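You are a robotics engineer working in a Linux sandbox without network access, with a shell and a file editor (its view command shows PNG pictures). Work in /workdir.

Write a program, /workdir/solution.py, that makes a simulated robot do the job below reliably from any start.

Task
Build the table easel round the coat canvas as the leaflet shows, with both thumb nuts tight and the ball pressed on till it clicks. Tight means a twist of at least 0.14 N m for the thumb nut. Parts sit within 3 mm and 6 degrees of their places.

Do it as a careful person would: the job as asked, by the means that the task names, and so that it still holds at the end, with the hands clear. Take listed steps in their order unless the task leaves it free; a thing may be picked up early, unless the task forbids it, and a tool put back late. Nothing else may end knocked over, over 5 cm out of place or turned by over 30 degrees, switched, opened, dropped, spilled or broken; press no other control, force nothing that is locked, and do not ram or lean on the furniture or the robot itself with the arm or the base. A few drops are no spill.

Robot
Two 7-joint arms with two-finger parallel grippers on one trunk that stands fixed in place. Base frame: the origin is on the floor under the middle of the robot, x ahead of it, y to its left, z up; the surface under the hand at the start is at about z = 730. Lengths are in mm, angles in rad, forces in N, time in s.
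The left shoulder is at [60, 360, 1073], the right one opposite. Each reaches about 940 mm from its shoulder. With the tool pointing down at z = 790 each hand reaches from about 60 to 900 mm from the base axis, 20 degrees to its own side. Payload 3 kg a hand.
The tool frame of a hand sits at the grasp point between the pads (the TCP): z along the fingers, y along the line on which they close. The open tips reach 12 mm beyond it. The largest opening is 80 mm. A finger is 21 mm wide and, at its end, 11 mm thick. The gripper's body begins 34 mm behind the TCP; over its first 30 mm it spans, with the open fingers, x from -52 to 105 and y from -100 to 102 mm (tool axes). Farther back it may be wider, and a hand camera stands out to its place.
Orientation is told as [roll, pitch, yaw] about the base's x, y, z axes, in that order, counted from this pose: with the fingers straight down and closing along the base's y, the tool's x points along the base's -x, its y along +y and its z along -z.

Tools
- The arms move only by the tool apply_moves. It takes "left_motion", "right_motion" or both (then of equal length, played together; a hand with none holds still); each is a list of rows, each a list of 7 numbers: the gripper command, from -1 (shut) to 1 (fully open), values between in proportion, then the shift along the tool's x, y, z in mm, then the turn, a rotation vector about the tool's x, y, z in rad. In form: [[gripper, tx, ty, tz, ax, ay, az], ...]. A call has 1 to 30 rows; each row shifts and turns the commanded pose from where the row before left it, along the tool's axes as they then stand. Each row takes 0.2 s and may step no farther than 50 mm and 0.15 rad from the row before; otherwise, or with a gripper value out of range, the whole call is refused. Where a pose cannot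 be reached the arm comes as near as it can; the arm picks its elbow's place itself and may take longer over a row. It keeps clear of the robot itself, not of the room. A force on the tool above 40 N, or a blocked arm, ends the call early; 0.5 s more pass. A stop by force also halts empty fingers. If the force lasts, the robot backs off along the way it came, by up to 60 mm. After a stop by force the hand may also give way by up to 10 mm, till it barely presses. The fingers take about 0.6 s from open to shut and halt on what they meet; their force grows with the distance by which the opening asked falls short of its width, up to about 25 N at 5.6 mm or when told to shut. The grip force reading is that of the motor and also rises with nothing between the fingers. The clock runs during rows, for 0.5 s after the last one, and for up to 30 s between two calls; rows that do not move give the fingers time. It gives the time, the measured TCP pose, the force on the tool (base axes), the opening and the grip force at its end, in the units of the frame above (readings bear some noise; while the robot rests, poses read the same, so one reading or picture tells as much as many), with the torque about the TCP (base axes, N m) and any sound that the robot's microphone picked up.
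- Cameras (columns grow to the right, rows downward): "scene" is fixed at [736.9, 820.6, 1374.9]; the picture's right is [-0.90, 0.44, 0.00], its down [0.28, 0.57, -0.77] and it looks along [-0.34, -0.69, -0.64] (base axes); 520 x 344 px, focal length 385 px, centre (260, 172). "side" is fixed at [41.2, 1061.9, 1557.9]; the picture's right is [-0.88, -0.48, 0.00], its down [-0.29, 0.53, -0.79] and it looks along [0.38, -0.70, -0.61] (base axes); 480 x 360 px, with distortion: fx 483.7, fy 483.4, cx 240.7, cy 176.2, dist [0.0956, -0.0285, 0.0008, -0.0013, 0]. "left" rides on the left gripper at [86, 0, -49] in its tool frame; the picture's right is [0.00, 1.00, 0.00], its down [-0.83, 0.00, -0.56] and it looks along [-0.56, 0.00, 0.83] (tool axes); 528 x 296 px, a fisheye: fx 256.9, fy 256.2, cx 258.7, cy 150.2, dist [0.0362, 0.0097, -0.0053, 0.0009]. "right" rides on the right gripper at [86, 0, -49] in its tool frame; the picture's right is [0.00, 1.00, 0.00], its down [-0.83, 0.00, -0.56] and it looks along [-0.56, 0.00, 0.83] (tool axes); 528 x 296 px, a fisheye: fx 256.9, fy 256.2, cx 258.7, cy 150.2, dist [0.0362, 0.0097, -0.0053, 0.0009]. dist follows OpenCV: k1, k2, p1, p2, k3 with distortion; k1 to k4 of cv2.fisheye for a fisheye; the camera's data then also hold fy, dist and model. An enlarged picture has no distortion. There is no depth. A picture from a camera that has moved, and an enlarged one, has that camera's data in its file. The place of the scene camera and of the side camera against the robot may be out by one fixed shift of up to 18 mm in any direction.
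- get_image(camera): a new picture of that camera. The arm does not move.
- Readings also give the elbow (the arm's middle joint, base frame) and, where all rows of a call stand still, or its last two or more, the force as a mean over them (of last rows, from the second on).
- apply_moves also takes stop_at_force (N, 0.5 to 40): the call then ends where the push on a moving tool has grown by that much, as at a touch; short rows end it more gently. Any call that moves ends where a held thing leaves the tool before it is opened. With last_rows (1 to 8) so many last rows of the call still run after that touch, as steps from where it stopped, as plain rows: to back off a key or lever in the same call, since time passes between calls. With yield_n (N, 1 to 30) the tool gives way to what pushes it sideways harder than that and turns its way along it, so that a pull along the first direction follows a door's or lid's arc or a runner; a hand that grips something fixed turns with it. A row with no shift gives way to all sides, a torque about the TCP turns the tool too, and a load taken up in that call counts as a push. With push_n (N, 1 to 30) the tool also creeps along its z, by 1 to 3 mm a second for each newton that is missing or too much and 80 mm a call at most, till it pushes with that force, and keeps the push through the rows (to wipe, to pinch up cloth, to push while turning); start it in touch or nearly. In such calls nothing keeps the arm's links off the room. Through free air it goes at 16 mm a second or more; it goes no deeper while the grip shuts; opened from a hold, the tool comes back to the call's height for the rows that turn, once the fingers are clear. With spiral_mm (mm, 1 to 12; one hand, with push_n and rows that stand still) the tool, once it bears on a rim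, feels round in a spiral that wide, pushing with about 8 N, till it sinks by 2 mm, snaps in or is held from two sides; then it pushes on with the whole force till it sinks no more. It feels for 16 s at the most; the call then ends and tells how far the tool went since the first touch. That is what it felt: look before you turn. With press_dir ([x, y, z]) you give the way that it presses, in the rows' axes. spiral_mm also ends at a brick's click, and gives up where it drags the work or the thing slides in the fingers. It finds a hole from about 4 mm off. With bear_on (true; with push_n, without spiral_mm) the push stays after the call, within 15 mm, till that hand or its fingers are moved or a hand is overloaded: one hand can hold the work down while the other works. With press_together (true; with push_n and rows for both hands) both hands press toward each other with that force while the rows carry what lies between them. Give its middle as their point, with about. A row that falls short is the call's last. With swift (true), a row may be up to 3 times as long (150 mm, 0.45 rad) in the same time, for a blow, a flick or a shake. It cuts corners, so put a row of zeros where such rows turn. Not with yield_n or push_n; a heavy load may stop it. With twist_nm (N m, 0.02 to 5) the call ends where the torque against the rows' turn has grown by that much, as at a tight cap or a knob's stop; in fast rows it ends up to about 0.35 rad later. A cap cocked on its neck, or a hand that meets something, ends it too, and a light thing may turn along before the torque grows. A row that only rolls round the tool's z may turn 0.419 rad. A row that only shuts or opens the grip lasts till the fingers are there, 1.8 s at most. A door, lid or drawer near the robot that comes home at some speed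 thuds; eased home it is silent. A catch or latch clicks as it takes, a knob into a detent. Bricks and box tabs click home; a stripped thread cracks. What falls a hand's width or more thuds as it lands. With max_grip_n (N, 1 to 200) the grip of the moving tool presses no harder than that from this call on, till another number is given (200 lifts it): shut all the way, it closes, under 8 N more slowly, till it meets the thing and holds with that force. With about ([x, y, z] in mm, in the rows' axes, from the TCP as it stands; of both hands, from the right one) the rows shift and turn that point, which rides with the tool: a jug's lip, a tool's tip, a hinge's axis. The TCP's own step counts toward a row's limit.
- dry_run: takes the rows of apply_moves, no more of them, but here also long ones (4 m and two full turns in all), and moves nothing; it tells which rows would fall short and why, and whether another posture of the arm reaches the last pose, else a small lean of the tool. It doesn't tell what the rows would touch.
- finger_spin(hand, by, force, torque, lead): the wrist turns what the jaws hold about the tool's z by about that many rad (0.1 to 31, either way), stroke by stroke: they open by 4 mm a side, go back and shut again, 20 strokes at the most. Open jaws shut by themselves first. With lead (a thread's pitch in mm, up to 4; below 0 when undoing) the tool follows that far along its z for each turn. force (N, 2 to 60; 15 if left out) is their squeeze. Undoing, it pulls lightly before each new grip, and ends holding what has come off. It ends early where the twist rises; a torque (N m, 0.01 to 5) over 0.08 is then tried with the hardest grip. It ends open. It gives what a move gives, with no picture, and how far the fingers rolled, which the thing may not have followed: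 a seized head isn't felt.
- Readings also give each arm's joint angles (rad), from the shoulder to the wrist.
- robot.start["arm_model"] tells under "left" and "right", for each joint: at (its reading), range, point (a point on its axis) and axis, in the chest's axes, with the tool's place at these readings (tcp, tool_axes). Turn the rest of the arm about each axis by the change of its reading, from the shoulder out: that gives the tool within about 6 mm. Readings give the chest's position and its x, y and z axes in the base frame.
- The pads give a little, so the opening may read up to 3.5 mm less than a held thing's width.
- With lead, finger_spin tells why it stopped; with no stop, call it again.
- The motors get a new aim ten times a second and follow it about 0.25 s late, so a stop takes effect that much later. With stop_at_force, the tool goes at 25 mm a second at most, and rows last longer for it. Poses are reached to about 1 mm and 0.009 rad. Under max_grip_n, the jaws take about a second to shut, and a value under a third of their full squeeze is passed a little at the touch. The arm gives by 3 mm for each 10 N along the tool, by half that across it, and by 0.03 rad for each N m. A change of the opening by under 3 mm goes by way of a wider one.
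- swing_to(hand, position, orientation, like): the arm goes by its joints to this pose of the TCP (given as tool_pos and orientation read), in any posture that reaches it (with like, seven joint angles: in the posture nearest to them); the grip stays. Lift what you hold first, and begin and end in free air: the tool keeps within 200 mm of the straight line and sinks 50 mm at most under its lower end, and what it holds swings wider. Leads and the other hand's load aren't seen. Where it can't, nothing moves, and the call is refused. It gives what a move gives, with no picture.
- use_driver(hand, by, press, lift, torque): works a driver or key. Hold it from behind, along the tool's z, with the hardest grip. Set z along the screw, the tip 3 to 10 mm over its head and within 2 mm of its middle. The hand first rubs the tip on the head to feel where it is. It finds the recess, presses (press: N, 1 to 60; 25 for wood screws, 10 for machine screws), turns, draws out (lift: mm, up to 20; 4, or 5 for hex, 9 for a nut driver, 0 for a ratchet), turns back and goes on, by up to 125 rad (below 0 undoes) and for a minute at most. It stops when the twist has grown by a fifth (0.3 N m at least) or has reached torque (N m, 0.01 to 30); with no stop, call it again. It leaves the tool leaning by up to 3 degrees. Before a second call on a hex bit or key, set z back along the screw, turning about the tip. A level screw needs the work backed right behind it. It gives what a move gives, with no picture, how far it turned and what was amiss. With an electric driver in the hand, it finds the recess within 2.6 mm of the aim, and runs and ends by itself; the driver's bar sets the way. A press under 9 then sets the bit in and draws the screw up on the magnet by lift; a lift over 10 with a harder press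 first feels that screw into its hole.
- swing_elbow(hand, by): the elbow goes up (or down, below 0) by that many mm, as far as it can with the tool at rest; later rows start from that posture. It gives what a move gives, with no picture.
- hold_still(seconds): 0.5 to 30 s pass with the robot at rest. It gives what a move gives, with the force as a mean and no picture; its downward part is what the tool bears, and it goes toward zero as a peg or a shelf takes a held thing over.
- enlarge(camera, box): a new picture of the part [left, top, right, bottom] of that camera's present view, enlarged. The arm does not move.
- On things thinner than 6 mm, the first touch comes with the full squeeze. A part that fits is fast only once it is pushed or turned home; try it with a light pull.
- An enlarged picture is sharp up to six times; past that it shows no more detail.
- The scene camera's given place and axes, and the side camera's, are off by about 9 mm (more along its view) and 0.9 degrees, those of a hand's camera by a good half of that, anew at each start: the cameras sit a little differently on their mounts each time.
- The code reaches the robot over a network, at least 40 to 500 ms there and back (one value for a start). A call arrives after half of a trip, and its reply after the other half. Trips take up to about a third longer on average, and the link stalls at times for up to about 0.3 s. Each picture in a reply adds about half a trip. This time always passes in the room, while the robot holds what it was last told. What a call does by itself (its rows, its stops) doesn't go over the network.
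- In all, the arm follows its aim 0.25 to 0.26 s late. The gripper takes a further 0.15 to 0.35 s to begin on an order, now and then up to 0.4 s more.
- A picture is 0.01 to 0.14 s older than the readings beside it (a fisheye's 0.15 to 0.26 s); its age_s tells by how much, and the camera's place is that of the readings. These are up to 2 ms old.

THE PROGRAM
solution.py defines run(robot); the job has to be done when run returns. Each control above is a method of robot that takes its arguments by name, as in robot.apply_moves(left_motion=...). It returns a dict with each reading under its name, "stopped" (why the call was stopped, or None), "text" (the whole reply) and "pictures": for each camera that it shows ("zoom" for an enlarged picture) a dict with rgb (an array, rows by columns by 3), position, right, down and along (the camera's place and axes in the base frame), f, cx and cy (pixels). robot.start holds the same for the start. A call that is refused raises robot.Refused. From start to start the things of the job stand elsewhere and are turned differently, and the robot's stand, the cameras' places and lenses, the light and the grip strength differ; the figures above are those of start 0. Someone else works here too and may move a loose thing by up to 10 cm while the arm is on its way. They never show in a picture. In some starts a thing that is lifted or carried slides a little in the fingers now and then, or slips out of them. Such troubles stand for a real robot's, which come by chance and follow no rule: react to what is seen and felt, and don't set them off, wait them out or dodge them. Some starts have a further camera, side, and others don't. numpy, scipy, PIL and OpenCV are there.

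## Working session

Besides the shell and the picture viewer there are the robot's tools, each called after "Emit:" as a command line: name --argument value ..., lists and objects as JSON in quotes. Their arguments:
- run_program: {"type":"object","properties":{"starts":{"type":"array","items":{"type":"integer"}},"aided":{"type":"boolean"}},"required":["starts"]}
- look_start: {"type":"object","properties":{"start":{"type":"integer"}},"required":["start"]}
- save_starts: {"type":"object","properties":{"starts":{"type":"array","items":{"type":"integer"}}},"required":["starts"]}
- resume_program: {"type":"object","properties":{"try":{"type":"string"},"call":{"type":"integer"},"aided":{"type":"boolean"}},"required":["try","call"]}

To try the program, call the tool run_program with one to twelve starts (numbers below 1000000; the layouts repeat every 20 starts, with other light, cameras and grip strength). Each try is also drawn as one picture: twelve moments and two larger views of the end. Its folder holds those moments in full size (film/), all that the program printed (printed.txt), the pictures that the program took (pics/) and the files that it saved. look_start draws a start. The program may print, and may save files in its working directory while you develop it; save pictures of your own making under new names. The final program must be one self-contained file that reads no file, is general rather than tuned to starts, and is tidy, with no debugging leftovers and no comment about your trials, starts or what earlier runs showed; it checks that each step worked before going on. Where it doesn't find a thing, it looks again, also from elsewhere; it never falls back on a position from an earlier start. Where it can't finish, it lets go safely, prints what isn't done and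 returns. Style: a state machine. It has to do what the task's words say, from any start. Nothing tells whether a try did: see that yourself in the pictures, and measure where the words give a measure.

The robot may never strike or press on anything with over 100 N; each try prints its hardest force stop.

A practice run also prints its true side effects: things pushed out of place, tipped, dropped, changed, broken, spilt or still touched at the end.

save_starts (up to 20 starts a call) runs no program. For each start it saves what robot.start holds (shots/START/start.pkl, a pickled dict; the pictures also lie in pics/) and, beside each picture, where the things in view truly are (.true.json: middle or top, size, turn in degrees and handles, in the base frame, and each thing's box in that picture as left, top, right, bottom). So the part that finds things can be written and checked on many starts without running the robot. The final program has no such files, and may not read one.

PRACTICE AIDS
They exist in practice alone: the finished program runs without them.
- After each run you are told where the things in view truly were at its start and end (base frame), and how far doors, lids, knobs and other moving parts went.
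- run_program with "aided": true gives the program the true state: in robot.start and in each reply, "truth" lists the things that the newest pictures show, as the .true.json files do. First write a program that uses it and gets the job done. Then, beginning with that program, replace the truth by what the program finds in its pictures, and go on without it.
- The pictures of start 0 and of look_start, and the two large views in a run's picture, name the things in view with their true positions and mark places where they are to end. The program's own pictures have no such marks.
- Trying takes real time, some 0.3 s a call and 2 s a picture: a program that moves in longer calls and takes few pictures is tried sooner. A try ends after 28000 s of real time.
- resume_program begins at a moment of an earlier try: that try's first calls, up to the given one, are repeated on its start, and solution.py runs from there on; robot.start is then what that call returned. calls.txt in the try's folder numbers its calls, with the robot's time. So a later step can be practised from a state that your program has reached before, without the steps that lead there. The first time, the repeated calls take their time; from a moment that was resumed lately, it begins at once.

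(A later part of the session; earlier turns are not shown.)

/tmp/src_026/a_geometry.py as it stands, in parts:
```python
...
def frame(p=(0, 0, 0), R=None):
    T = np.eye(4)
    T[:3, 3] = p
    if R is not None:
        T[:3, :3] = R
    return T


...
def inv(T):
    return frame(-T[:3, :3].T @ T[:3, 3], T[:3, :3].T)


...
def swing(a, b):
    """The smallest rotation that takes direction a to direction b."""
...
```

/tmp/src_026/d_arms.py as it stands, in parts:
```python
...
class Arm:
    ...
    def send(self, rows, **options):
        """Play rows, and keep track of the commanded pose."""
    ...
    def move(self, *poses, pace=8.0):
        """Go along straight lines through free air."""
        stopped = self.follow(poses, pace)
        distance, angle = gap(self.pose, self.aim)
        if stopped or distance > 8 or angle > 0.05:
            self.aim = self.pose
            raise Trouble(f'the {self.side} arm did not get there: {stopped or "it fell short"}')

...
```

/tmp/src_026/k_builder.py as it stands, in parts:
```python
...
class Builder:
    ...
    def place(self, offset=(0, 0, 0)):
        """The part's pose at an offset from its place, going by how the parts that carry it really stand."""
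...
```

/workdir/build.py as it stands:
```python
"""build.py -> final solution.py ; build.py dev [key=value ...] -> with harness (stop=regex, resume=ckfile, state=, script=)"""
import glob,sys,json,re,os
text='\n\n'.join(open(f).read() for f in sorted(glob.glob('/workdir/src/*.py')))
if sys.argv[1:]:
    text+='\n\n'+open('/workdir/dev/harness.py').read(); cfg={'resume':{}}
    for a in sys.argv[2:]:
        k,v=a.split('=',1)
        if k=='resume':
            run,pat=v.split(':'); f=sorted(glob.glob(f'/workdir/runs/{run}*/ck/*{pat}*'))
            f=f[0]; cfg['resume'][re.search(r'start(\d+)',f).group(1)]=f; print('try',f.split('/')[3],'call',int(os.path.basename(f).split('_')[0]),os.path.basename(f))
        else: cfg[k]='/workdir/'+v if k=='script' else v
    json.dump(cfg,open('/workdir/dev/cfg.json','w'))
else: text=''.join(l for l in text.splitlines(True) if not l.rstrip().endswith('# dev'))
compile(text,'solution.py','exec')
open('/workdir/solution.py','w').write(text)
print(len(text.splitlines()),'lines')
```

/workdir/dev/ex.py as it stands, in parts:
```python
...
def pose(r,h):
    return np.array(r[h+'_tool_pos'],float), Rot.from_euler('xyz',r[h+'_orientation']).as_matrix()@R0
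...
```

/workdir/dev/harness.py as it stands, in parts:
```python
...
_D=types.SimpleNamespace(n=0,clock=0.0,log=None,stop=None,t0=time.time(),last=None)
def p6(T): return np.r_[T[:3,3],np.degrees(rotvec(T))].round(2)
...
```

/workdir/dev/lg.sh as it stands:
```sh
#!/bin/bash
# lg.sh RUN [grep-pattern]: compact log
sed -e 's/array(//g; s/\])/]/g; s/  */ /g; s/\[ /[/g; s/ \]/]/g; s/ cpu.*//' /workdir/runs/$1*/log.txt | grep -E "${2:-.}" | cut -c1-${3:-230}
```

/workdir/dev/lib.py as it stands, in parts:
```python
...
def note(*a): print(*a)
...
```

```bash
cd /workdir && dev/lg.sh 026_start4 '' 170 | sed -n '/ledge ALIGN/,$p' | head -42; dev/lg.sh 026_start0 '' 190 | sed -n '/head_rail ALIGN/,/left_thumb_nut FIND/p' | cut -c1-260;  dev/lg.sh 026_start0 '' 150 | sed -n '/mast ALIGN/,/ball RECOVER/p' | head -70
```

```text
[402 676s] == ledge ALIGN
[404 678s] REFUSED swing_to it found no way there; nothing moved
[411 687s] in hand [-0.69 0.03 -0.38 0.5 -0.08 -0.57] 0.74
[412 687s] box [687.42 79.31 738.28 -0.14 0.13 -0.06] 0.72 989
[412 687s] support right upright [0.22 -0.84 0. -0.21 0.86 1.12] 0.85
[412 687s] support left upright [-0.98 -0.84 -0.34 -0.3 0.27 -1.47] 0.81
[412 687s] supports [[-0.47, -0.26, -0.44, -0.27, 0.37, 1.09], [-1.01, 0.19, 0.15, -0.13, 0.08, -0.14]]
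[412 687s] joint [0.92 -0.08 0.36 -0.5 -0.07 0.32]
[412 687s] == ledge INSERT
[415 701s] caught 95.65 0 [0.14 0.2 0. 2.9 0.14 0.06] [0.59 0.6 -0.52]
[417 704s] caught 95.8 0 [1.17 1.11 0. 2.88 0.14 0.17] [0.31 -0.2 -0.06]
[419 708s] caught 95.76 1 [0.23 0.7 0. 2.9 0.14 0.06] [0.85 0.29 1.14]
[421 713s] fed [0.29 0.75 89.79 2.88 0.27 0.45] [0.17 -0.3 -0.48]
[423 720s] caught 48.63 0 [1.7 0.52 0. 0.13 -0.24 0.13] [0.64 0.59 0.5]
[425 723s] caught 48.68 0 [0.84 1.01 0. 0.13 -0.12 0.07] [-0.57 -0.3 0.42]
[427 725s] caught 48.45 1 [0.74 1.28 0. 0.36 -0.35 0.11] [-0.17 0.2 -0.23]
[429 728s] caught 48.37 2 [1.29 -0.19 0. 0.47 -0.18 0.12] [-0.29 -0.4 0.56]
[431 730s] caught 48.82 3 [1.59 0.25 0. -0.03 -0.06 -0.01] [-0.28 -1. 0.46]
[433 733s] caught 48.88 4 [1.31 0.28 0. 0.09 -0.18 0.01] [-0.07 0.3 0.5]
[435 736s] caught 48.9 5 [2.83 1.37 0. 0.09 -0.18 0.01] [0.47 -0.41 1.58]
[437 738s] caught 48.81 6 [1.33 1.46 0. 0.37 -0.18 0.05] [0.72 -1. -0.1]
[439 741s] caught 48.71 7 [0.98 0.18 0. 0.09 -0.06 -0.05] [-0.04 -0.1 0.3]
[441 743s] caught 48.82 8 [2.26 0.99 0. 0.14 -0.29 0.02] [0.01 0.4 -0.7]
[443 746s] caught 48.57 9 [0.84 0.62 0. 0.27 -0.24 -0.08] [-0.71 0. 0.7]
[443 746s] heard []
[443 746s] == ledge CONFIRM
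[447 747s] box [687.1 79.08 738.63 -0.14 0.16 -0.] 0.74 780
[447 747s] in hand [0.18 -0.03 0.14 0.08 0.07 -0.26] 0.81
[447 747s] support right upright [0.1 -0.52 0.86 -0.04 -0.62 0.28] 0.83
[447 747s] support left upright [1.3 -0.44 0.03 -2.11 -0.77 3.45] 0.76
[447 747s] supports [[-0.67, -0.47, 0.58, -0.21, -0.41, 1.61], [0.41, -0.07, 0.17, -2.33, -0.73, 3.85]]
[447 747s] confirm [1.42 0.1 46.98 1.39 1.06 1.01]
[447 747s] == ledge INSERT
[449 758s] caught 98.03 0 [1.92 1.29 0.02 2.77 -0.27 -0.22] [0.05 -0.83 1.2]
[451 762s] caught 98.07 0 [1.51 0.79 0.02 2.77 -0.27 -0.22] [-1.13 -0.63 0.94]
[453 766s] caught 98.16 1 [1.2 2.39 0.02 2.77 -0.27 -0.22] [-0.46 -0.43 1.24]
[455 770s] caught 97.94 2 [1.93 1.59 0.02 2.77 -0.27 -0.22] [0.97 0.57 1.76]
[457 774s] caught 98.03 3 [1.82 1.89 0.02 2.77 -0.27 -0.22] [-0.27 0.57 1.29]
[459 778s] caught 98.16 4 [0.49 1.78 0.02 2.77 -0.27 -0.22] [0.54 0.59 0.49]
[461 781s] caught 98.25 5 [2.16 1.49 0.02 2.77 -0.15 -0.22] [-0.63 -0.05 1.73]
[463 785s] caught 98.18 6 [1.2 2.88 0.02 2.77 -0.27 -0.22] [0.52 -0.11 0.67]
[465 789s] caught 97.86 7 [1.34 1.69 0.02 2.77 -0.27 -0.22] [-0.69 -0.76 2.21]
[298 485s] == head_rail ALIGN
[308 502s] in hand [-0.54 0.2 -0.08 0.1 -0.13 -0.24] 0.85
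[309 502s] box [588.1 180.06 737.92 0.1 0.15 0.04] 0.76 1034
[309 502s] support right upright [-1.88 0.65 2.41 -0.18 -0.03 -2.36] 0.88
[309 502s] support left upright [0.48 -1.09 -0.15 -0.57 -0.33 1.51] 0.87
[309 502s] supports [[-0.4 , -1.11, 0.89, -0.38, 0.52, -0.72], [-0.12, 0.01, 0.91, -0.13, 1.06, 1.39]]
[309 502s] joint [0.57 -0.26 -0.26 -0.08 0.2 0.21]
[309 502s] == head_rail INSERT
[311 510s] fed [-0.83 -1.03 23.75 0.1 -0.2 -0.09] [0.93 -1.18 -0.67]
[313 513s] fed [0.18 -0.95 2.55 0.1 -0.2 -0.09] [-0.16 -0.5 -0.23]
[314 516s] caught 0.52 0 [-0.09 -0.09 0. -0.03 -0.2 0.01] [-0.1 0.09 1.3]
[314 516s] fed [-0.09 -0.09 0.52 -0.03 -0.2 0.01] [-0.1 0.09 1.3]
[314 516s] heard []
[314 516s] == head_rail CONFIRM
[318 518s] box [588.1 180.07 737.83 0.1 0.17 0.01] 0.71 1076
[318 518s] in hand [0.02 0.2 0.36 0.02 0.04 -0.29] 0.84
[318 518s] support right upright [1.5 -0.29 0.09 -0.14 -0.46 1.25] 0.84
[318 518s] support left upright [0.49 -0.13 0.6 0.09 -0.05 0.01] 0.77
[318 518s] supports [[0.47, -2.01, 0.97, 0.07, 0.29, -0.09], [-0.45, -0.17, 1.69, -0.05, 1.36, 1.35]]
[318 518s] confirm [-0.73 1.15 -0.08 -0.3 -0.48 0.12]
[319 521s] released [-0.1 0.3 -0.3] 36.3
[320 523s] == head_rail VERIFY
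[324 525s] box [588.11 180.14 737.81 0.09 0.19 0.02] 0.74 1102
[324 525s] support right upright [0.55 1.41 -2.5 0.07 -0.04 1.03] 0.84
[324 525s] support left upright [0.78 -0.08 0.52 0.13 -0.35 0.08] 0.79
[324 525s] supports [[0.93, -0.78, -1.4 , 0.15, 0.11, 1.25], [-0.18, -0.33, 2.77, 0.2 , 1.24, 1.42]]
[324 525s] verify [-0.16 1.3 0.8 -0.16 0.08 0.16] 0.85
[324 525s] == head_rail NEXT_STEP
[324 525s] == right_thumb_nut FIND
[332 540s] lay flat nut 2.49 0.92 (0.91, 0.93)
[332 540s] part [403.52 110.46 738.15 -0. 0. 18.99] plan direct right 0.53 2.23 grip [0. 0. 13.5 0. 180. 0.] z [-0. -0. -1.] 39.4
[332 540s] == right_thumb_nut PICK
[338 556s] last look [0.27 -0.31 0.47 -0.01 0.01 -0.02] 0.89 74
[341 562s] closed 22.3 [-0.03 -1.07 1.22 0.11 -0.02 0.06] [-0.3 0.2 0.7]
[342 565s] == right_thumb_nut CARRY
[342 565s] route direct 1.89 z [-0.14 0. -0.99] x [0.02 -1. -0.01] 33.4 0
[345 570s] == right_thumb_nut ALIGN
[353 587s] in hand [-0.6 0.14 0.93 0.7 -0.88 0.12] 0.86
[354 587s] box [587.8 179.94 738.46 0.03 0.15 0.13] 0.77 992
[354 587s] support right upright [-1.12 1.72 0.55 0.33 1. -3.04] 0.86
[354 587s] supports [[-0.01, 0.65, 0.03, 0.41, 1.06, -1.96]]
[354 587s] joint [0.31 -0.16 -0.64 0.1 0.81 -0.11]
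[354 587s] == right_thumb_nut INSERT
[355 590s] == right_thumb_nut SCREW
[356 593s] touch True [-0.15 0.18 10.3 -0.17 0.05 0.07]
[360 595s] box [588.04 179.98 738.21 -0.03 0.1 0.16] 0.77 916
[361 662s] spin [-0.75 2.61 8.75 0.11 0.33 -0.21] 35.2 ['fingers rolled: 11.519', 'strokes: 8']
[365 663s] box [588. 179.91 738.22 -0.07 0.06 0.18] 0.76 925
[366 731s] spin [-0.86 1.68 7.57 0.49 0.82 19.33] 35.3 ['fingers rolled: 11.17', 'strokes: 8']
[370 732s] box [588.06 179.96 738.17 -0.11 0.02 0.12] 0.73 1044
[371 801s] spin [0.85 3.03 5.27 0.42 0.39 9.11] 35.2 ['fingers rolled: 11.694', 'strokes: 8']
[375 802s] box [588.12 179.79 738.2 -0.16 0.03 0.11] 0.75 992
[376 872s] spin [-3.76 -0.61 4.46 0.43 0.15 29.04] 35.8 ['the right forearm leant on something, up to 5 N', 'fingers rolled: 11.17', 'strokes: 8']
[380 874s] box [588.1 179.83 738.08 -0.14 -0.01 0.13] 0.75 1102
[381 941s] spin [-2.59 -0.5 3.56 0.94 0.36 49.24] 35.5 ['fingers rolled: 8.029', 'strokes: 8']
[385 943s] box [588.14 179.84 738.08 -0.13 -0.03 0.07] 0.77 1055
[386 945s] released [0.9 0.7 -0.4] 39.5
[387 947s] == right_thumb_nut VERIFY
[391 948s] box [588.33 179.77 737.87 -0.16 -0.05 0.07] 0.78 888
[391 948s] support right upright [0.5 -1.7 0.03 -0.78 -0.1 1.59] 0.82
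[391 948s] supports [[0.75, -1.25, 0.03, -0.25, 1.04, 0.05]]
[391 948s] verify [0.84 -0.49 1.47 1. 0.61 -1.89] 0.89
[391 948s] == right_thumb_nut NEXT_STEP
[391 948s] == left_thumb_nut FIND
[471 1235s] == mast ALIGN
[479 1246s] in hand [-1. 0.36 1.63 -0.16 -2.12 -0.17] 0.78
[480 1246s] box [588.42 179.64 737.89 -0.19 -0.19 -0.21] 0.8 333
[480 1246s] support head rail [-0.42 -1.07 -0.78 0.25 1.27 1.47] 0.79
[480 1246s] supports [[1.25, -0.56, 0.63, 0.34, 1.07, 0.46]]
[480 1246s] joint [0.71 -0.36 -1.67 0.19 2.02 0.13]
[480 1246s] == mast INSERT
[482 1254s] fed [0.16 0.24 10.08 -0.17 -0.11 -0.15] [0.14 -0.6 -0.28]
[484 1256s] fed [-0.84 0.66 3.76 -0.24 -0.13 -0.05] [0.26 -1.5 0.25]
[485 1260s] caught -0.34 0 [0.11 0.5 0. -0.16 -0.07 -0.26] [0.3 -0.9 0.66]
[485 1260s] fed [0.11 0.5 -0.34 -0.16 -0.07 -0.26] [0.3 -0.9 0.66]
[485 1260s] heard []
[485 1260s] == mast CONFIRM
[489 1261s] box [587.81 179.19 739.06 -0.18 -0.18 -0.12] 0.89 222
[489 1261s] in hand [-0.42 0.03 0.02 -0.03 -0.02 -0.02] 0.76
[489 1261s] support head rail [0.39 1.14 -0.8 0.19 -0.57 0.46] 0.76
[489 1261s] supports [[1.41, 0.41, -0.17, 0.44, 0.43, 0.56]]
[489 1261s] confirm [-0.18 0.14 -0.47 0.01 0.39 -0.32]
[490 1264s] released [-0.1 0.4 0.2] 20.3
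[491 1266s] == mast VERIFY
[495 1267s] box [587.78 179.07 739.09 -0.18 -0.16 -0.08] 0.87 220
[495 1267s] support head rail [1.38 -0.45 -0.69 0.44 -0.68 0.96] 0.87
[495 1267s] supports [[2.92, 0.22, -1.02, 0.99, -0.65, 1.51]]
[495 1267s] verify [-1.43 0.08 0.37 -0.87 4.07 0.66] 0.87
[495 1267s] == mast NEXT_STEP
[495 1267s] == ball FIND
[505 1284s] lay flat ball 16.2 0.5 (0.91, 0.92)
[505 1284s] part [795.83 -87.67 729.83 0. -0. 8.99] plan direct right 0.93 1.08 grip [-2.39 0. 18.38 0. 160. 0.] z [-0.05 0.34 -0.94] 39.8
[505 1284s] == ball PICK
[509 1294s] last look [-0.74 -0.35 0.58 0. -0.02 0.02] 0.85 78
[512 1300s] closed 21.9 [-0.47 0.77 -0.05 -0.28 0.01 -0.1] [0. -0.3 -0.4]
[513 1302s] == ball CARRY
[513 1302s] route direct 0.14 z [0.1 0.18 -0.98] x [-0.85 -0.5 -0.18] 33.8 0
[516 1308s] == ball ALIGN
[523 1320s] in hand [0.88 0.46 1.18 1.2 -2.48 -3.28] 0.8
[524 1320s] box [588.07 181.8 739.66 -0.17 -0.12 -0.04] 0.74 375
[524 1320s] support mast [-3.32 -3.8 -1.77 -0.92 1.6 -0.19] 0.75
[524 1320s] supports [[-0.3 , -3.4 , -2.41, -0.54, 4.23, 0.98]]
[524 1320s] joint [-0.37 -0.58 -1.33 -0.82 1.15 3.64]
[524 1320s] == ball INSERT
[526 1327s] caught 10.86 0 [-1.56 -0.27 -0.05 -0.11 -0.14 0.37] [0.13 0.58 1.37]
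[528 1331s] caught 11.45 0 [-0.68 -0.88 -0.05 -0.03 -0.09 -0.14] [-0.46 0.69 1.24]
[530 1334s] caught 11.18 1 [-1.01 0.13 -0.05 -0.03 -0.09 -0.14] [-0.22 -0. 0.57]
[532 1338s] caught 11.25 2 [-1.14 -0.37 -0.05 -0.03 -0.09 -0.14] [0.08 -0.41 1.04]
[534 1342s] caught 11.06 3 [-1.1 -0.17 -0.05 -0.03 -0.09 -0.14] [0.74 -0.53 1.28]
[536 1346s] caught 11.31 4 [-2.8 -0.54 -0.05 -0.03 -0.09 -0.14] [0.99 0.07 1.14]
[538 1349s] caught 11.51 5 [-0.89 -0.77 -0.05 -0.03 -0.09 -0.14] [0.56 0.57 1.25]
[540 1353s] caught 11.06 6 [-1.6 0.24 -0.05 -0.03 -0.09 -0.14] [0.4 -0.22 1.01]
[542 1357s] caught 11.23 7 [-1.75 -0.06 -0.05 -0.03 -0.09 -0.14] [0.28 -0.12 1.08]
[544 1361s] caught 11.03 8 [-1.71 -0.36 -0.05 -0.03 -0.09 -0.14] [0.52 0.28 0.94]
[546 1365s] caught 10.43 9 [-4.04 0.09 -0.05 -0.03 -0.09 -0.14] [0.48 -0.32 0.61]
[546 1365s] heard []
[546 1365s] == ball CONFIRM
[550 1366s] box [587.88 180.93 738.99 -0.16 -0.1 -0.11] 0.74 380
[550 1366s] in hand [1.67 0.09 -0.4 1.7 -7.59 -0.59] 0.83
[550 1366s] support mast [-0.29 0.87 -0.08 0.68 -0.07 -0.74] 0.84
[550 1366s] supports [[-0.13, -2.14, -2.83, 0.25, 4.1 , 0.05]]
[550 1366s] confirm [-2.72 0.39 10.92 -0.32 -6.46 0.56]
[550 1366s] == ball INSERT
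[552 1372s] caught 11.37 0 [-2.9 -0.15 -0.16 -0.16 0.07 -0.14] [-0.41 0. 0.94]
[554 1375s] caught 11.06 0 [-2.94 0.14 -0.16 -0.16 0.07 -0.14] [0.19 1.1 0.55]
[556 1378s] caught 11.1 1 [-2.74 -0.75 -0.16 -0.16 0.07 -0.14] [0.24 0.4 1.29]
[558 1382s] caught 10.74 2 [-1.52 1.04 -0.16 -0.16 0.07 -0.14] [0.03 -0.1 0.83]
[560 1386s] caught 10.61 3 [-2.12 1.04 -0.15 -0.16 0.07 -0.14] [-0.36 -0.4 0.23]
[562 1389s] caught 10.87 4 [-2.38 0.54 -0.16 -0.16 0.07 -0.14] [0.81 0.3 0.58]
[564 1394s] caught 10.39 5 [-2.21 1.62 -0.15 -0.2 0.17 -0.15] [-0.17 0.4 0.79]
[566 1397s] caught 10.05 6 [-2.83 2.44 -0.15 -0.16 0.07 -0.14] [0.19 -0.3 1.07]
[568 1401s] caught 10.49 7 [-3.65 0.94 -0.15 -0.16 0.07 -0.14] [1. 0.3 1.65]
[570 1405s] caught 9.47 8 [-1.65 3.29 -0.14 -0.01 0.01 -0.1] [-0.05 0.8 -0.73]
[572 1409s] caught 9.77 9 [-4.13 3.65 -0.14 -0.11 0.09 -0.13] [-0.53 0.2 1.02]
```

```bash
cd /workdir && grep -E '^(55[0-9]) ' runs/026_start0/replies.txt | sed -E 's/left_[a-z_ ]+: (\[[^]]*\]|[-0-9.]+) \| //g' | cut -c1-520; cat runs/02*/replies.txt | grep -o 'stopped[^|]*' | sed -E 's/[0-9.]+/N/g' | sort | uniq -c | sort -rn | cut -c1-330
```

```text
550 enlarge {'camera': 'left', 'box': [128, 0, 296, 168]} 2.60 times; it has an f, cx and cy of its own
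551 apply_moves {'right_motion': '2 rows', 'stop_at_force': 4} clock: 1369.1 | right_tool_pos: [656.5, 177.0, 1040.1] | right_orientation: [0.171, -0.032, 0.433] | right_ft_force: [-1.3, 0.4, 0.1] | right_moment: [-0.01, -0.01, 0.02] | right_opening: 22.3 | right_grip_force: 24.5 | right_joint angles: [0.679, 1.019, 0.045, 0.586, 0.117, 1.461, 0.258] | right joints allow a turn about the tool's z of: [1.92, -4.014]
552 apply_moves {'right_motion': '15 rows', 'stop_at_force': 2.5} clock: 1371.7 | right_tool_pos: [655.9, 177.6, 1037.8] | right_orientation: [0.169, -0.033, 0.433] | right_ft_force: [-0.2, 0.0, 1.0] | right_moment: [0.02, 0.01, 0.0] | right_opening: 22.3 | right_grip_force: 24.4 | right_joint angles: [0.679, 1.0, 0.045, 0.63, 0.117, 1.436, 0.257] | right joints allow a turn about the tool's z of: [1.92, -4.014] | stopped in row 9 (right hand): the force on the tool changed by as much as was asked; the commanded po
553 apply_moves {'right_motion': '2 rows'} clock: 1372.8 | right_tool_pos: [656.4, 176.9, 1039.7] | right_orientation: [0.169, -0.031, 0.433] | right_ft_force: [-0.1, -0.4, -0.1] | right_moment: [0.02, 0.03, 0.01] | right_opening: 22.3 | right_grip_force: 25.2 | right_joint angles: [0.679, 1.007, 0.045, 0.611, 0.117, 1.45, 0.257] | right joints allow a turn about the tool's z of: [1.92, -4.014]
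554 apply_moves {'right_motion': '16 rows', 'stop_at_force': 2.5} clock: 1375.1 | right_tool_pos: [655.8, 177.9, 1037.5] | right_orientation: [0.169, -0.033, 0.433] | right_ft_force: [0.3, 1.1, 0.5] | right_moment: [0.0, -0.01, 0.01] | right_opening: 22.2 | right_grip_force: 25.3 | right_joint angles: [0.679, 1.005, 0.045, 0.618, 0.117, 1.443, 0.257] | right joints allow a turn about the tool's z of: [1.92, -4.014] | stopped in row 8 (right hand): the force on the tool changed by as much as was asked; the commanded
555 apply_moves {'right_motion': '2 rows'} clock: 1376.2 | right_tool_pos: [656.6, 177.4, 1039.4] | right_orientation: [0.169, -0.031, 0.433] | right_ft_force: [-0.6, 0.4, -0.8] | right_moment: [0.01, -0.03, 0.01] | right_opening: 22.3 | right_grip_force: 24.5 | right_joint angles: [0.679, 1.023, 0.047, 0.583, 0.117, 1.461, 0.258] | right joints allow a turn about the tool's z of: [1.92, -4.014]
556 apply_moves {'right_motion': '15 rows', 'stop_at_force': 2.5} clock: 1378.4 | right_tool_pos: [656.0, 177.0, 1037.5] | right_orientation: [0.169, -0.033, 0.433] | right_ft_force: [0.5, 0.4, 1.2] | right_moment: [0.01, 0.01, 0.03] | right_opening: 22.2 | right_grip_force: 25.5 | right_joint angles: [0.679, 0.997, 0.045, 0.635, 0.117, 1.435, 0.255] | right joints allow a turn about the tool's z of: [1.92, -4.014] | stopped in row 8 (right hand): the force on the tool changed by as much as was asked; the commanded
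557 apply_moves {'right_motion': '2 rows'} clock: 1379.5 | right_tool_pos: [657.1, 176.6, 1040.4] | right_orientation: [0.169, -0.033, 0.433] | right_ft_force: [-0.9, 0.1, 0.3] | right_moment: [0.02, 0.04, 0.02] | right_opening: 22.2 | right_grip_force: 25.2 | right_joint angles: [0.677, 1.023, 0.047, 0.579, 0.115, 1.464, 0.258] | right joints allow a turn about the tool's z of: [1.92, -4.014]
558 apply_moves {'right_motion': '15 rows', 'stop_at_force': 2.5} clock: 1381.8 | right_tool_pos: [657.1, 178.8, 1036.9] | right_orientation: [0.169, -0.033, 0.433] | right_ft_force: [0.2, -0.1, 0.8] | right_moment: [0.04, 0.0, -0.02] | right_opening: 22.2 | right_grip_force: 24.6 | right_joint angles: [0.681, 1.035, 0.047, 0.567, 0.115, 1.464, 0.26] | right joints allow a turn about the tool's z of: [1.92, -4.014] | stopped in row 8 (right hand): the force on the tool changed by as much as was asked; the commanded
559 apply_moves {'right_motion': '2 rows'} clock: 1382.9 | right_tool_pos: [657.0, 178.5, 1038.6] | right_orientation: [0.169, -0.031, 0.433] | right_ft_force: [-0.1, -0.3, -0.7] | right_moment: [0.01, -0.03, 0.0] | right_opening: 22.2 | right_grip_force: 24.7 | right_joint angles: [0.681, 1.056, 0.047, 0.522, 0.113, 1.487, 0.262] | right joints allow a turn about the tool's z of: [1.745, -4.014]
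    103 stopped in row N (left hand): the force on the tool changed by as much as was asked; the commanded pose now lies on the row's line, as far along as the tool got
     26 stopped in row N (right hand): the force on the tool changed by as much as was asked; the commanded pose now lies on the row's line, as far along as the tool got
      1 stopped: the twist at the wrist rose to the torque asked for
      1 stopped in row N (right hand): the arm was blocked; the commanded pose is now the measured one
```

```bash
cd /workdir && ls runs/026_start0; grep -E '^ *(55[1-3])\b' runs/026_start0/calls.txt | cut -c1-420; grep -c . runs/026_start0/calls.txt
```

```text
calls.txt
ck
film
film.png
log.txt
pics
printed.txt
replies.txt
snap
solution.py
551 1371.7 s apply_moves
552 1372.8 s apply_moves
553 1375.1 s apply_moves
3370
```

```bash
cd /workdir && cat > dev/x_yield.py <<'E'
arm=b.arm; P=b.place(); G=arm.grasp
def tool(x,y,z): return P@frame((x,y,z))@G
def rel(T): return p6(inv(P)@T@inv(G))
def txt(r): return ' | '.join(l for l in r['text'].split('\n') if not l.startswith(('left','right','chest','clock')))
arm.move(tool(0,0,30),tool(0,20,30),tool(0,20,24))
for i in range(14):
    a0=arm.aim
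    rows=arm.rows([tool(0,20,16)],0.5); r=arm.send(rows,stop_at_force=2.5)
    m=rel(arm.pose)[:3]; a=rel(arm.aim)[:3]
    if i<1: note(b.rig.robot.dry_run(**{arm.side+'_motion':[[-1,0,0,0,0,0,0]]})['text'])
    arm.move(tool(0,20,23),pace=2)
    note('hop',m,'aim',a,'free',rel(arm.pose)[:3]-(0,20,23))
arm.move(tool(0,20,30))
for i in range(6):
    arm.move(tool(0,20,30+(i%2)*3)); note('free only',rel(arm.pose)[:3]-rel(arm.aim)[:3])
for (x,y),opt in (((1.4,0),dict(stop_at_force=4)),((1.4,0),dict(stop_at_force=4,yield_n=1)),((0,-1.4),dict(stop_at_force=4,yield_n=1)),((-1.2,1.2),dict(yield_n=1)),((1.2,1.2),dict(yield_n=1.5,stop_at_force=3))):
    arm.move(tool(x,y,30)); arm.swing(tool(x,y,25),arm.q)
    t=_D.clock
    try:
        r=arm.send(arm.rows([tool(x,y,8)],0.7),**opt); note('ins',(x,y),opt,rel(arm.pose),P[:3,:3].T@arm.force,txt(r),_D.clock-t)
    except Refusal: pass
    arm.aim=arm.pose
    arm.move(frame(arm.pose[:3,3]+25*P[:3,2],arm.pose[:3,:3]),pace=3); note('  out',p6(inv(arm.aim)@arm.pose))
d=(arm.pose[:3,:3].T@-P[:3,2]).tolist()
for (x,y),f in (((2.5,1.5),3),((-2.5,-1.5),5)):
    arm.move(tool(x,y,30)); arm.swing(tool(x,y,22),arm.q); t=_D.clock
    try:
        r=arm.send([[-1,0,0,0,0,0,0]]*2,push_n=f,spiral_mm=4,press_dir=d); note('spiral',(x,y),f,rel(arm.pose),P[:3,:3].T@arm.force,txt(r),_D.clock-t)
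    except Refusal: pass
    arm.aim=arm.pose
    arm.move(frame(arm.pose[:3,3]+25*P[:3,2],arm.pose[:3,:3]),pace=3); note('  out',p6(inv(arm.aim)@arm.pose))
E
cp -r src /tmp/src_new1; python3 build.py dev resume=026_start4:right_upright_INSERT script=dev/x_yield.py; (top -b -d 20 -n 25 | grep -E '^%Cpu|python' > /tmp/top.txt &)
```

```text
try 026_start4 call 88 0088_right_upright_INSERT.pkl
2598 lines
```

Emit:
resume_program --try "026_start4" --call 88

```text
start 4: the program ran to its end; ended at 236 s after 53 calls; force stops 0; side effects: ea upright1 is still touched; picture: runs/028_start4/film.png
truly, at the start (base frame, mm): easel upright middle [515.0, 317.0, 753.0], turned 108.0 degrees; brass peg middle [534.0, -48.0, 744.0], turned -114.0 degrees; easel upright middle [567.0, 317.0, 753.0], turned 108.0 degrees; brass peg middle [440.0, -237.0, 750.0], turned 45.0 degrees; easel ledge middle [641.0, 294.0, 746.0], turned -80.0 degrees; head rail middle [715.0, 315.0, 747.0], turned -90.0 degrees; easel mast middle [775.0, 316.0, 755.0], turned 154.0 degrees; coat canvas middle [770.0, -195.0, 813.0], turned -90.0 degrees; canvas clamp middle [828.0, -253.0, 742.0], turned 136.0 degrees; pencil drawer middle [506.0, 19.0, 749.0], turned 98.0 degrees; blue water pot middle [647.0, -129.0, 753.0], turned 25.0 degrees; short red brush middle [693.0, -145.0, 751.0], turned -180.0 degrees; thumb nut middle [605.0, -321.0, 737.0], turned -148.0 degrees; thumb nut middle [578.0, -247.0, 745.0], turned 30.0 degrees; ball finial middle [683.0, -246.0, 750.0], turned 91.0 degrees; easel box middle [687.0, 80.0, 770.0], turned -90.0 degrees
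truly, at the end (base frame, mm): easel upright middle [515.0, 317.0, 753.0], turned 108.0 degrees; brass peg middle [533.0, -48.0, 744.0], turned -114.0 degrees; easel upright middle [728.0, 33.0, 893.0], turned -90.0 degrees; brass peg middle [440.0, -237.0, 750.0], turned 45.0 degrees; easel ledge middle [641.0, 294.0, 746.0], turned -80.0 degrees; head rail middle [715.0, 315.0, 747.0], turned -90.0 degrees; easel mast middle [775.0, 316.0, 755.0], turned 154.0 degrees; coat canvas middle [770.0, -195.0, 813.0], turned -90.0 degrees; canvas clamp middle [828.0, -253.0, 742.0], turned 136.0 degrees; pencil drawer middle [506.0, 19.0, 749.0], turned 98.0 degrees; blue water pot middle [647.0, -129.0, 753.0], turned 25.0 degrees; short red brush middle [693.0, -145.0, 751.0], turned -180.0 degrees; thumb nut middle [605.0, -321.0, 737.0], turned -148.0 degrees; thumb nut middle [578.0, -247.0, 745.0], turned 30.0 degrees; ball finial middle [683.0, -246.0, 750.0], turned 91.0 degrees; easel box middle [687.0, 80.0, 770.0], turned -90.0 degrees
Traceback (most recent call last):
  File "solution.py", line 2595, in run
    if cfg.get('script'): exec(open(cfg['script']).read(),{**globals(),'b':b})
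                          ~~~~^^^^^^^^^^^^^^^^^^^^^^^^^^^^^^^^^^^^^^^^^^^^^^^^
  File "<string>", line 23, in <module>
  File "solution.py", line 867, in move
    raise Trouble(f'the {self.side} arm did not get there: {stopped or "it fell short"}')
<run_path>.Trouble: the left arm did not get there: it fell short
```

```bash
cd /workdir; dev/lg.sh 028 '' 420; head -20 /tmp/top.txt | cut -c1-100
```

```text
[88 0s] resumed /workdir/runs/026_start4/ck/0088_right_upright_INSERT.pkl
[91 148s] every row is in reach
[92 149s] hop [-0.39 20.08 20.53] aim [-0. 20. 20.53] free [0.2 0.84 -0.17]
[94 152s] hop [0.04 20.72 20.39] aim [-0. 20. 20.38] free [0.41 -0.18 -0.24]
[96 156s] hop [-0.57 20.14 20.4] aim [-0. 20. 20.4] free [-0.27 -0.19 0.27]
[98 160s] hop [0.39 19.82 20.74] aim [0. 20. 20.74] free [0.39 0.45 -0.14]
[100 163s] hop [-0.09 19.72 20.57] aim [-0. 20. 20.57] free [-0.48 0.03 -0.36]
[102 166s] hop [-0.17 20.14 20.46] aim [0. 20. 20.46] free [-0.37 1.14 -0.45]
[104 169s] hop [-1.29 20.08 20.5] aim [0. 20. 20.5] free [-0.7 0.64 -0.29]
[106 173s] hop [-0.12 19.94 20.77] aim [-0. 20. 20.77] free [0.39 0.24 -0.85]
[108 176s] hop [0.63 20.14 20.47] aim [-0. 20. 20.47] free [-0.17 -0.68 -0.42]
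[110 179s] hop [-0.48 20.22 20.51] aim [-0. 20. 20.51] free [-0.85 0.42 -0.62]
[112 182s] hop [-0.3 20.34 20.64] aim [0. 20. 20.64] free [-0.71 0.24 -0.2]
[114 186s] hop [-0.1 20.24 20.67] aim [0. 20. 20.67] free [0.28 -0.56 -0.05]
[116 189s] hop [-0.19 20.12 20.56] aim [-0. 20. 20.55] free [-0.57 0.22 -0.48]
[118 192s] hop [-0.4 20.32 20.63] aim [-0. 20. 20.63] free [-0.8 0.14 -0.31]
[120 194s] free only [-0.21 0.02 -0.05]
[121 195s] free only [0.22 0.65 -0.37]
[122 196s] free only [-0.24 -0.11 -0.56]
[123 196s] free only [0.11 0.35 0.42]
[124 197s] free only [-0.39 -0.21 -0.18]
[125 198s] free only [0.27 0.55 0.04]
[128 206s] ins (1.4, 0.0) {'stop_at_force': 4} [1.14 -0.3 7.3 -0.03 0.03 0.1] [-1.25 -1. -0.48] 5.6
[129 208s] out [-0.01 0.41 -0.72 -0.1 -0.15 0.12]
[132 213s] ins (1.4, 0.0) {'stop_at_force': 4, 'yield_n': 1} [1.22 -0.27 18.82 0.06 0.02 -0.01] [-0.65 -0.4 0.31] stopped in row 12 (left hand): the force on the tool changed by as much as was asked; the commanded pose now lies on the row's line, as far along as the tool got 3.0
[133 216s] out [0.06 -0.09 -0.32 0.12 -0.04 0.12]
[136 223s] ins (0.0, -1.4) {'stop_at_force': 4, 'yield_n': 1} [0.69 -0.8 8.01 0.17 -0.15 0.] [0.16 0.3 0.32] 5.7
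[137 226s] out [-0.06 0.8 0.39 -0.01 0.08 -0.06]
[140 233s] ins (-1.2, 1.2) {'yield_n': 1} [-1.28 1.47 20.25 0.21 0.36 0.12] [1.89 0.11 23.7] 5.7
[141 236s] Traceback (most recent call last):
 File "solution.py", line 2595, in run
 if cfg.get('script'): exec(open(cfg['script'].read(),{**globals(),'b':b})
 ~~~~^^^^^^^^^^^^^^^^^^^^^^^^^^^^^^^^^^^^^^^^^^^^^^^^
 File "<string>", line 23, in <module>
 File "solution.py", line 867, in move
 raise Trouble(f'the {self.side} arm did not get there: {stopped or "it fell short"}')
<run_path>.Trouble: the left arm did not get there: it fell short
%Cpu(s):  0.0 us,  0.0 sy,  0.0 ni,100.0 id,  0.0 wa,  0.0 hi,  0.0 si,  0.0 st 
  440 root      20   0   44392  28896   5076 S   9.9   0.7   2:31.85 python3.13
%Cpu(s):  0.1 us,  0.1 sy,  0.0 ni, 99.8 id,  0.0 wa,  0.0 hi,  0.0 si,  0.0 st 
  440 root      20   0   44392  28900   5076 S   0.4   0.7   2:31.93 python3.13
%Cpu(s):  0.2 us,  0.2 sy,  0.0 ni, 99.6 id,  0.0 wa,  0.0 hi,  0.0 si,  0.0 st 
  440 root      20   0   44392  28900   5076 S   0.6   0.7   2:32.05 python3.13
%Cpu(s):  3.1 us,  0.8 sy,  0.0 ni, 93.8 id,  2.3 wa,  0.0 hi,  0.0 si,  0.0 st 
18420 agent     20   0  401696  89920  46548 S   6.7   2.2   0:01.34 python3.13
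  440 root      20   0   44392  28900   5076 S   0.5   0.7   2:32.15 python3.13
18417 agent     20   0   18280  14332   8616 S   0.2   0.4   0:00.04 python3.13
%Cpu(s):  0.2 us,  0.2 sy,  0.0 ni, 99.6 id,  0.0 wa,  0.0 hi,  0.0 si,  0.0 st 
  440 root      20   0   44392  28900   5076 S   0.4   0.7   2:32.24 python3.13
18420 agent     20   0  401696  89920  46548 S   0.1   2.2   0:01.36 python3.13
18417 agent     20   0   18280  14332   8616 S   0.0   0.4   0:00.04 python3.13
%Cpu(s):  0.2 us,  0.1 sy,  0.0 ni, 99.6 id,  0.0 wa,  0.0 hi,  0.0 si,  0.0 st 
  440 root      20   0   44392  28900   5076 S   0.5   0.7   2:32.34 python3.13
18420 agent     20   0  401696  89920  46548 S   0.0   2.2   0:01.37 python3.13
18417 agent     20   0   18280  14332   8616 S   0.0   0.4   0:00.04 python3.13
%Cpu(s):  0.2 us,  0.2 sy,  0.0 ni, 99.6 id,  0.0 wa,  0.0 hi,  0.0 si,  0.0 st 
  440 root      20   0   44392  28900   5076 S   0.5   0.7   2:32.44 python3.13
```

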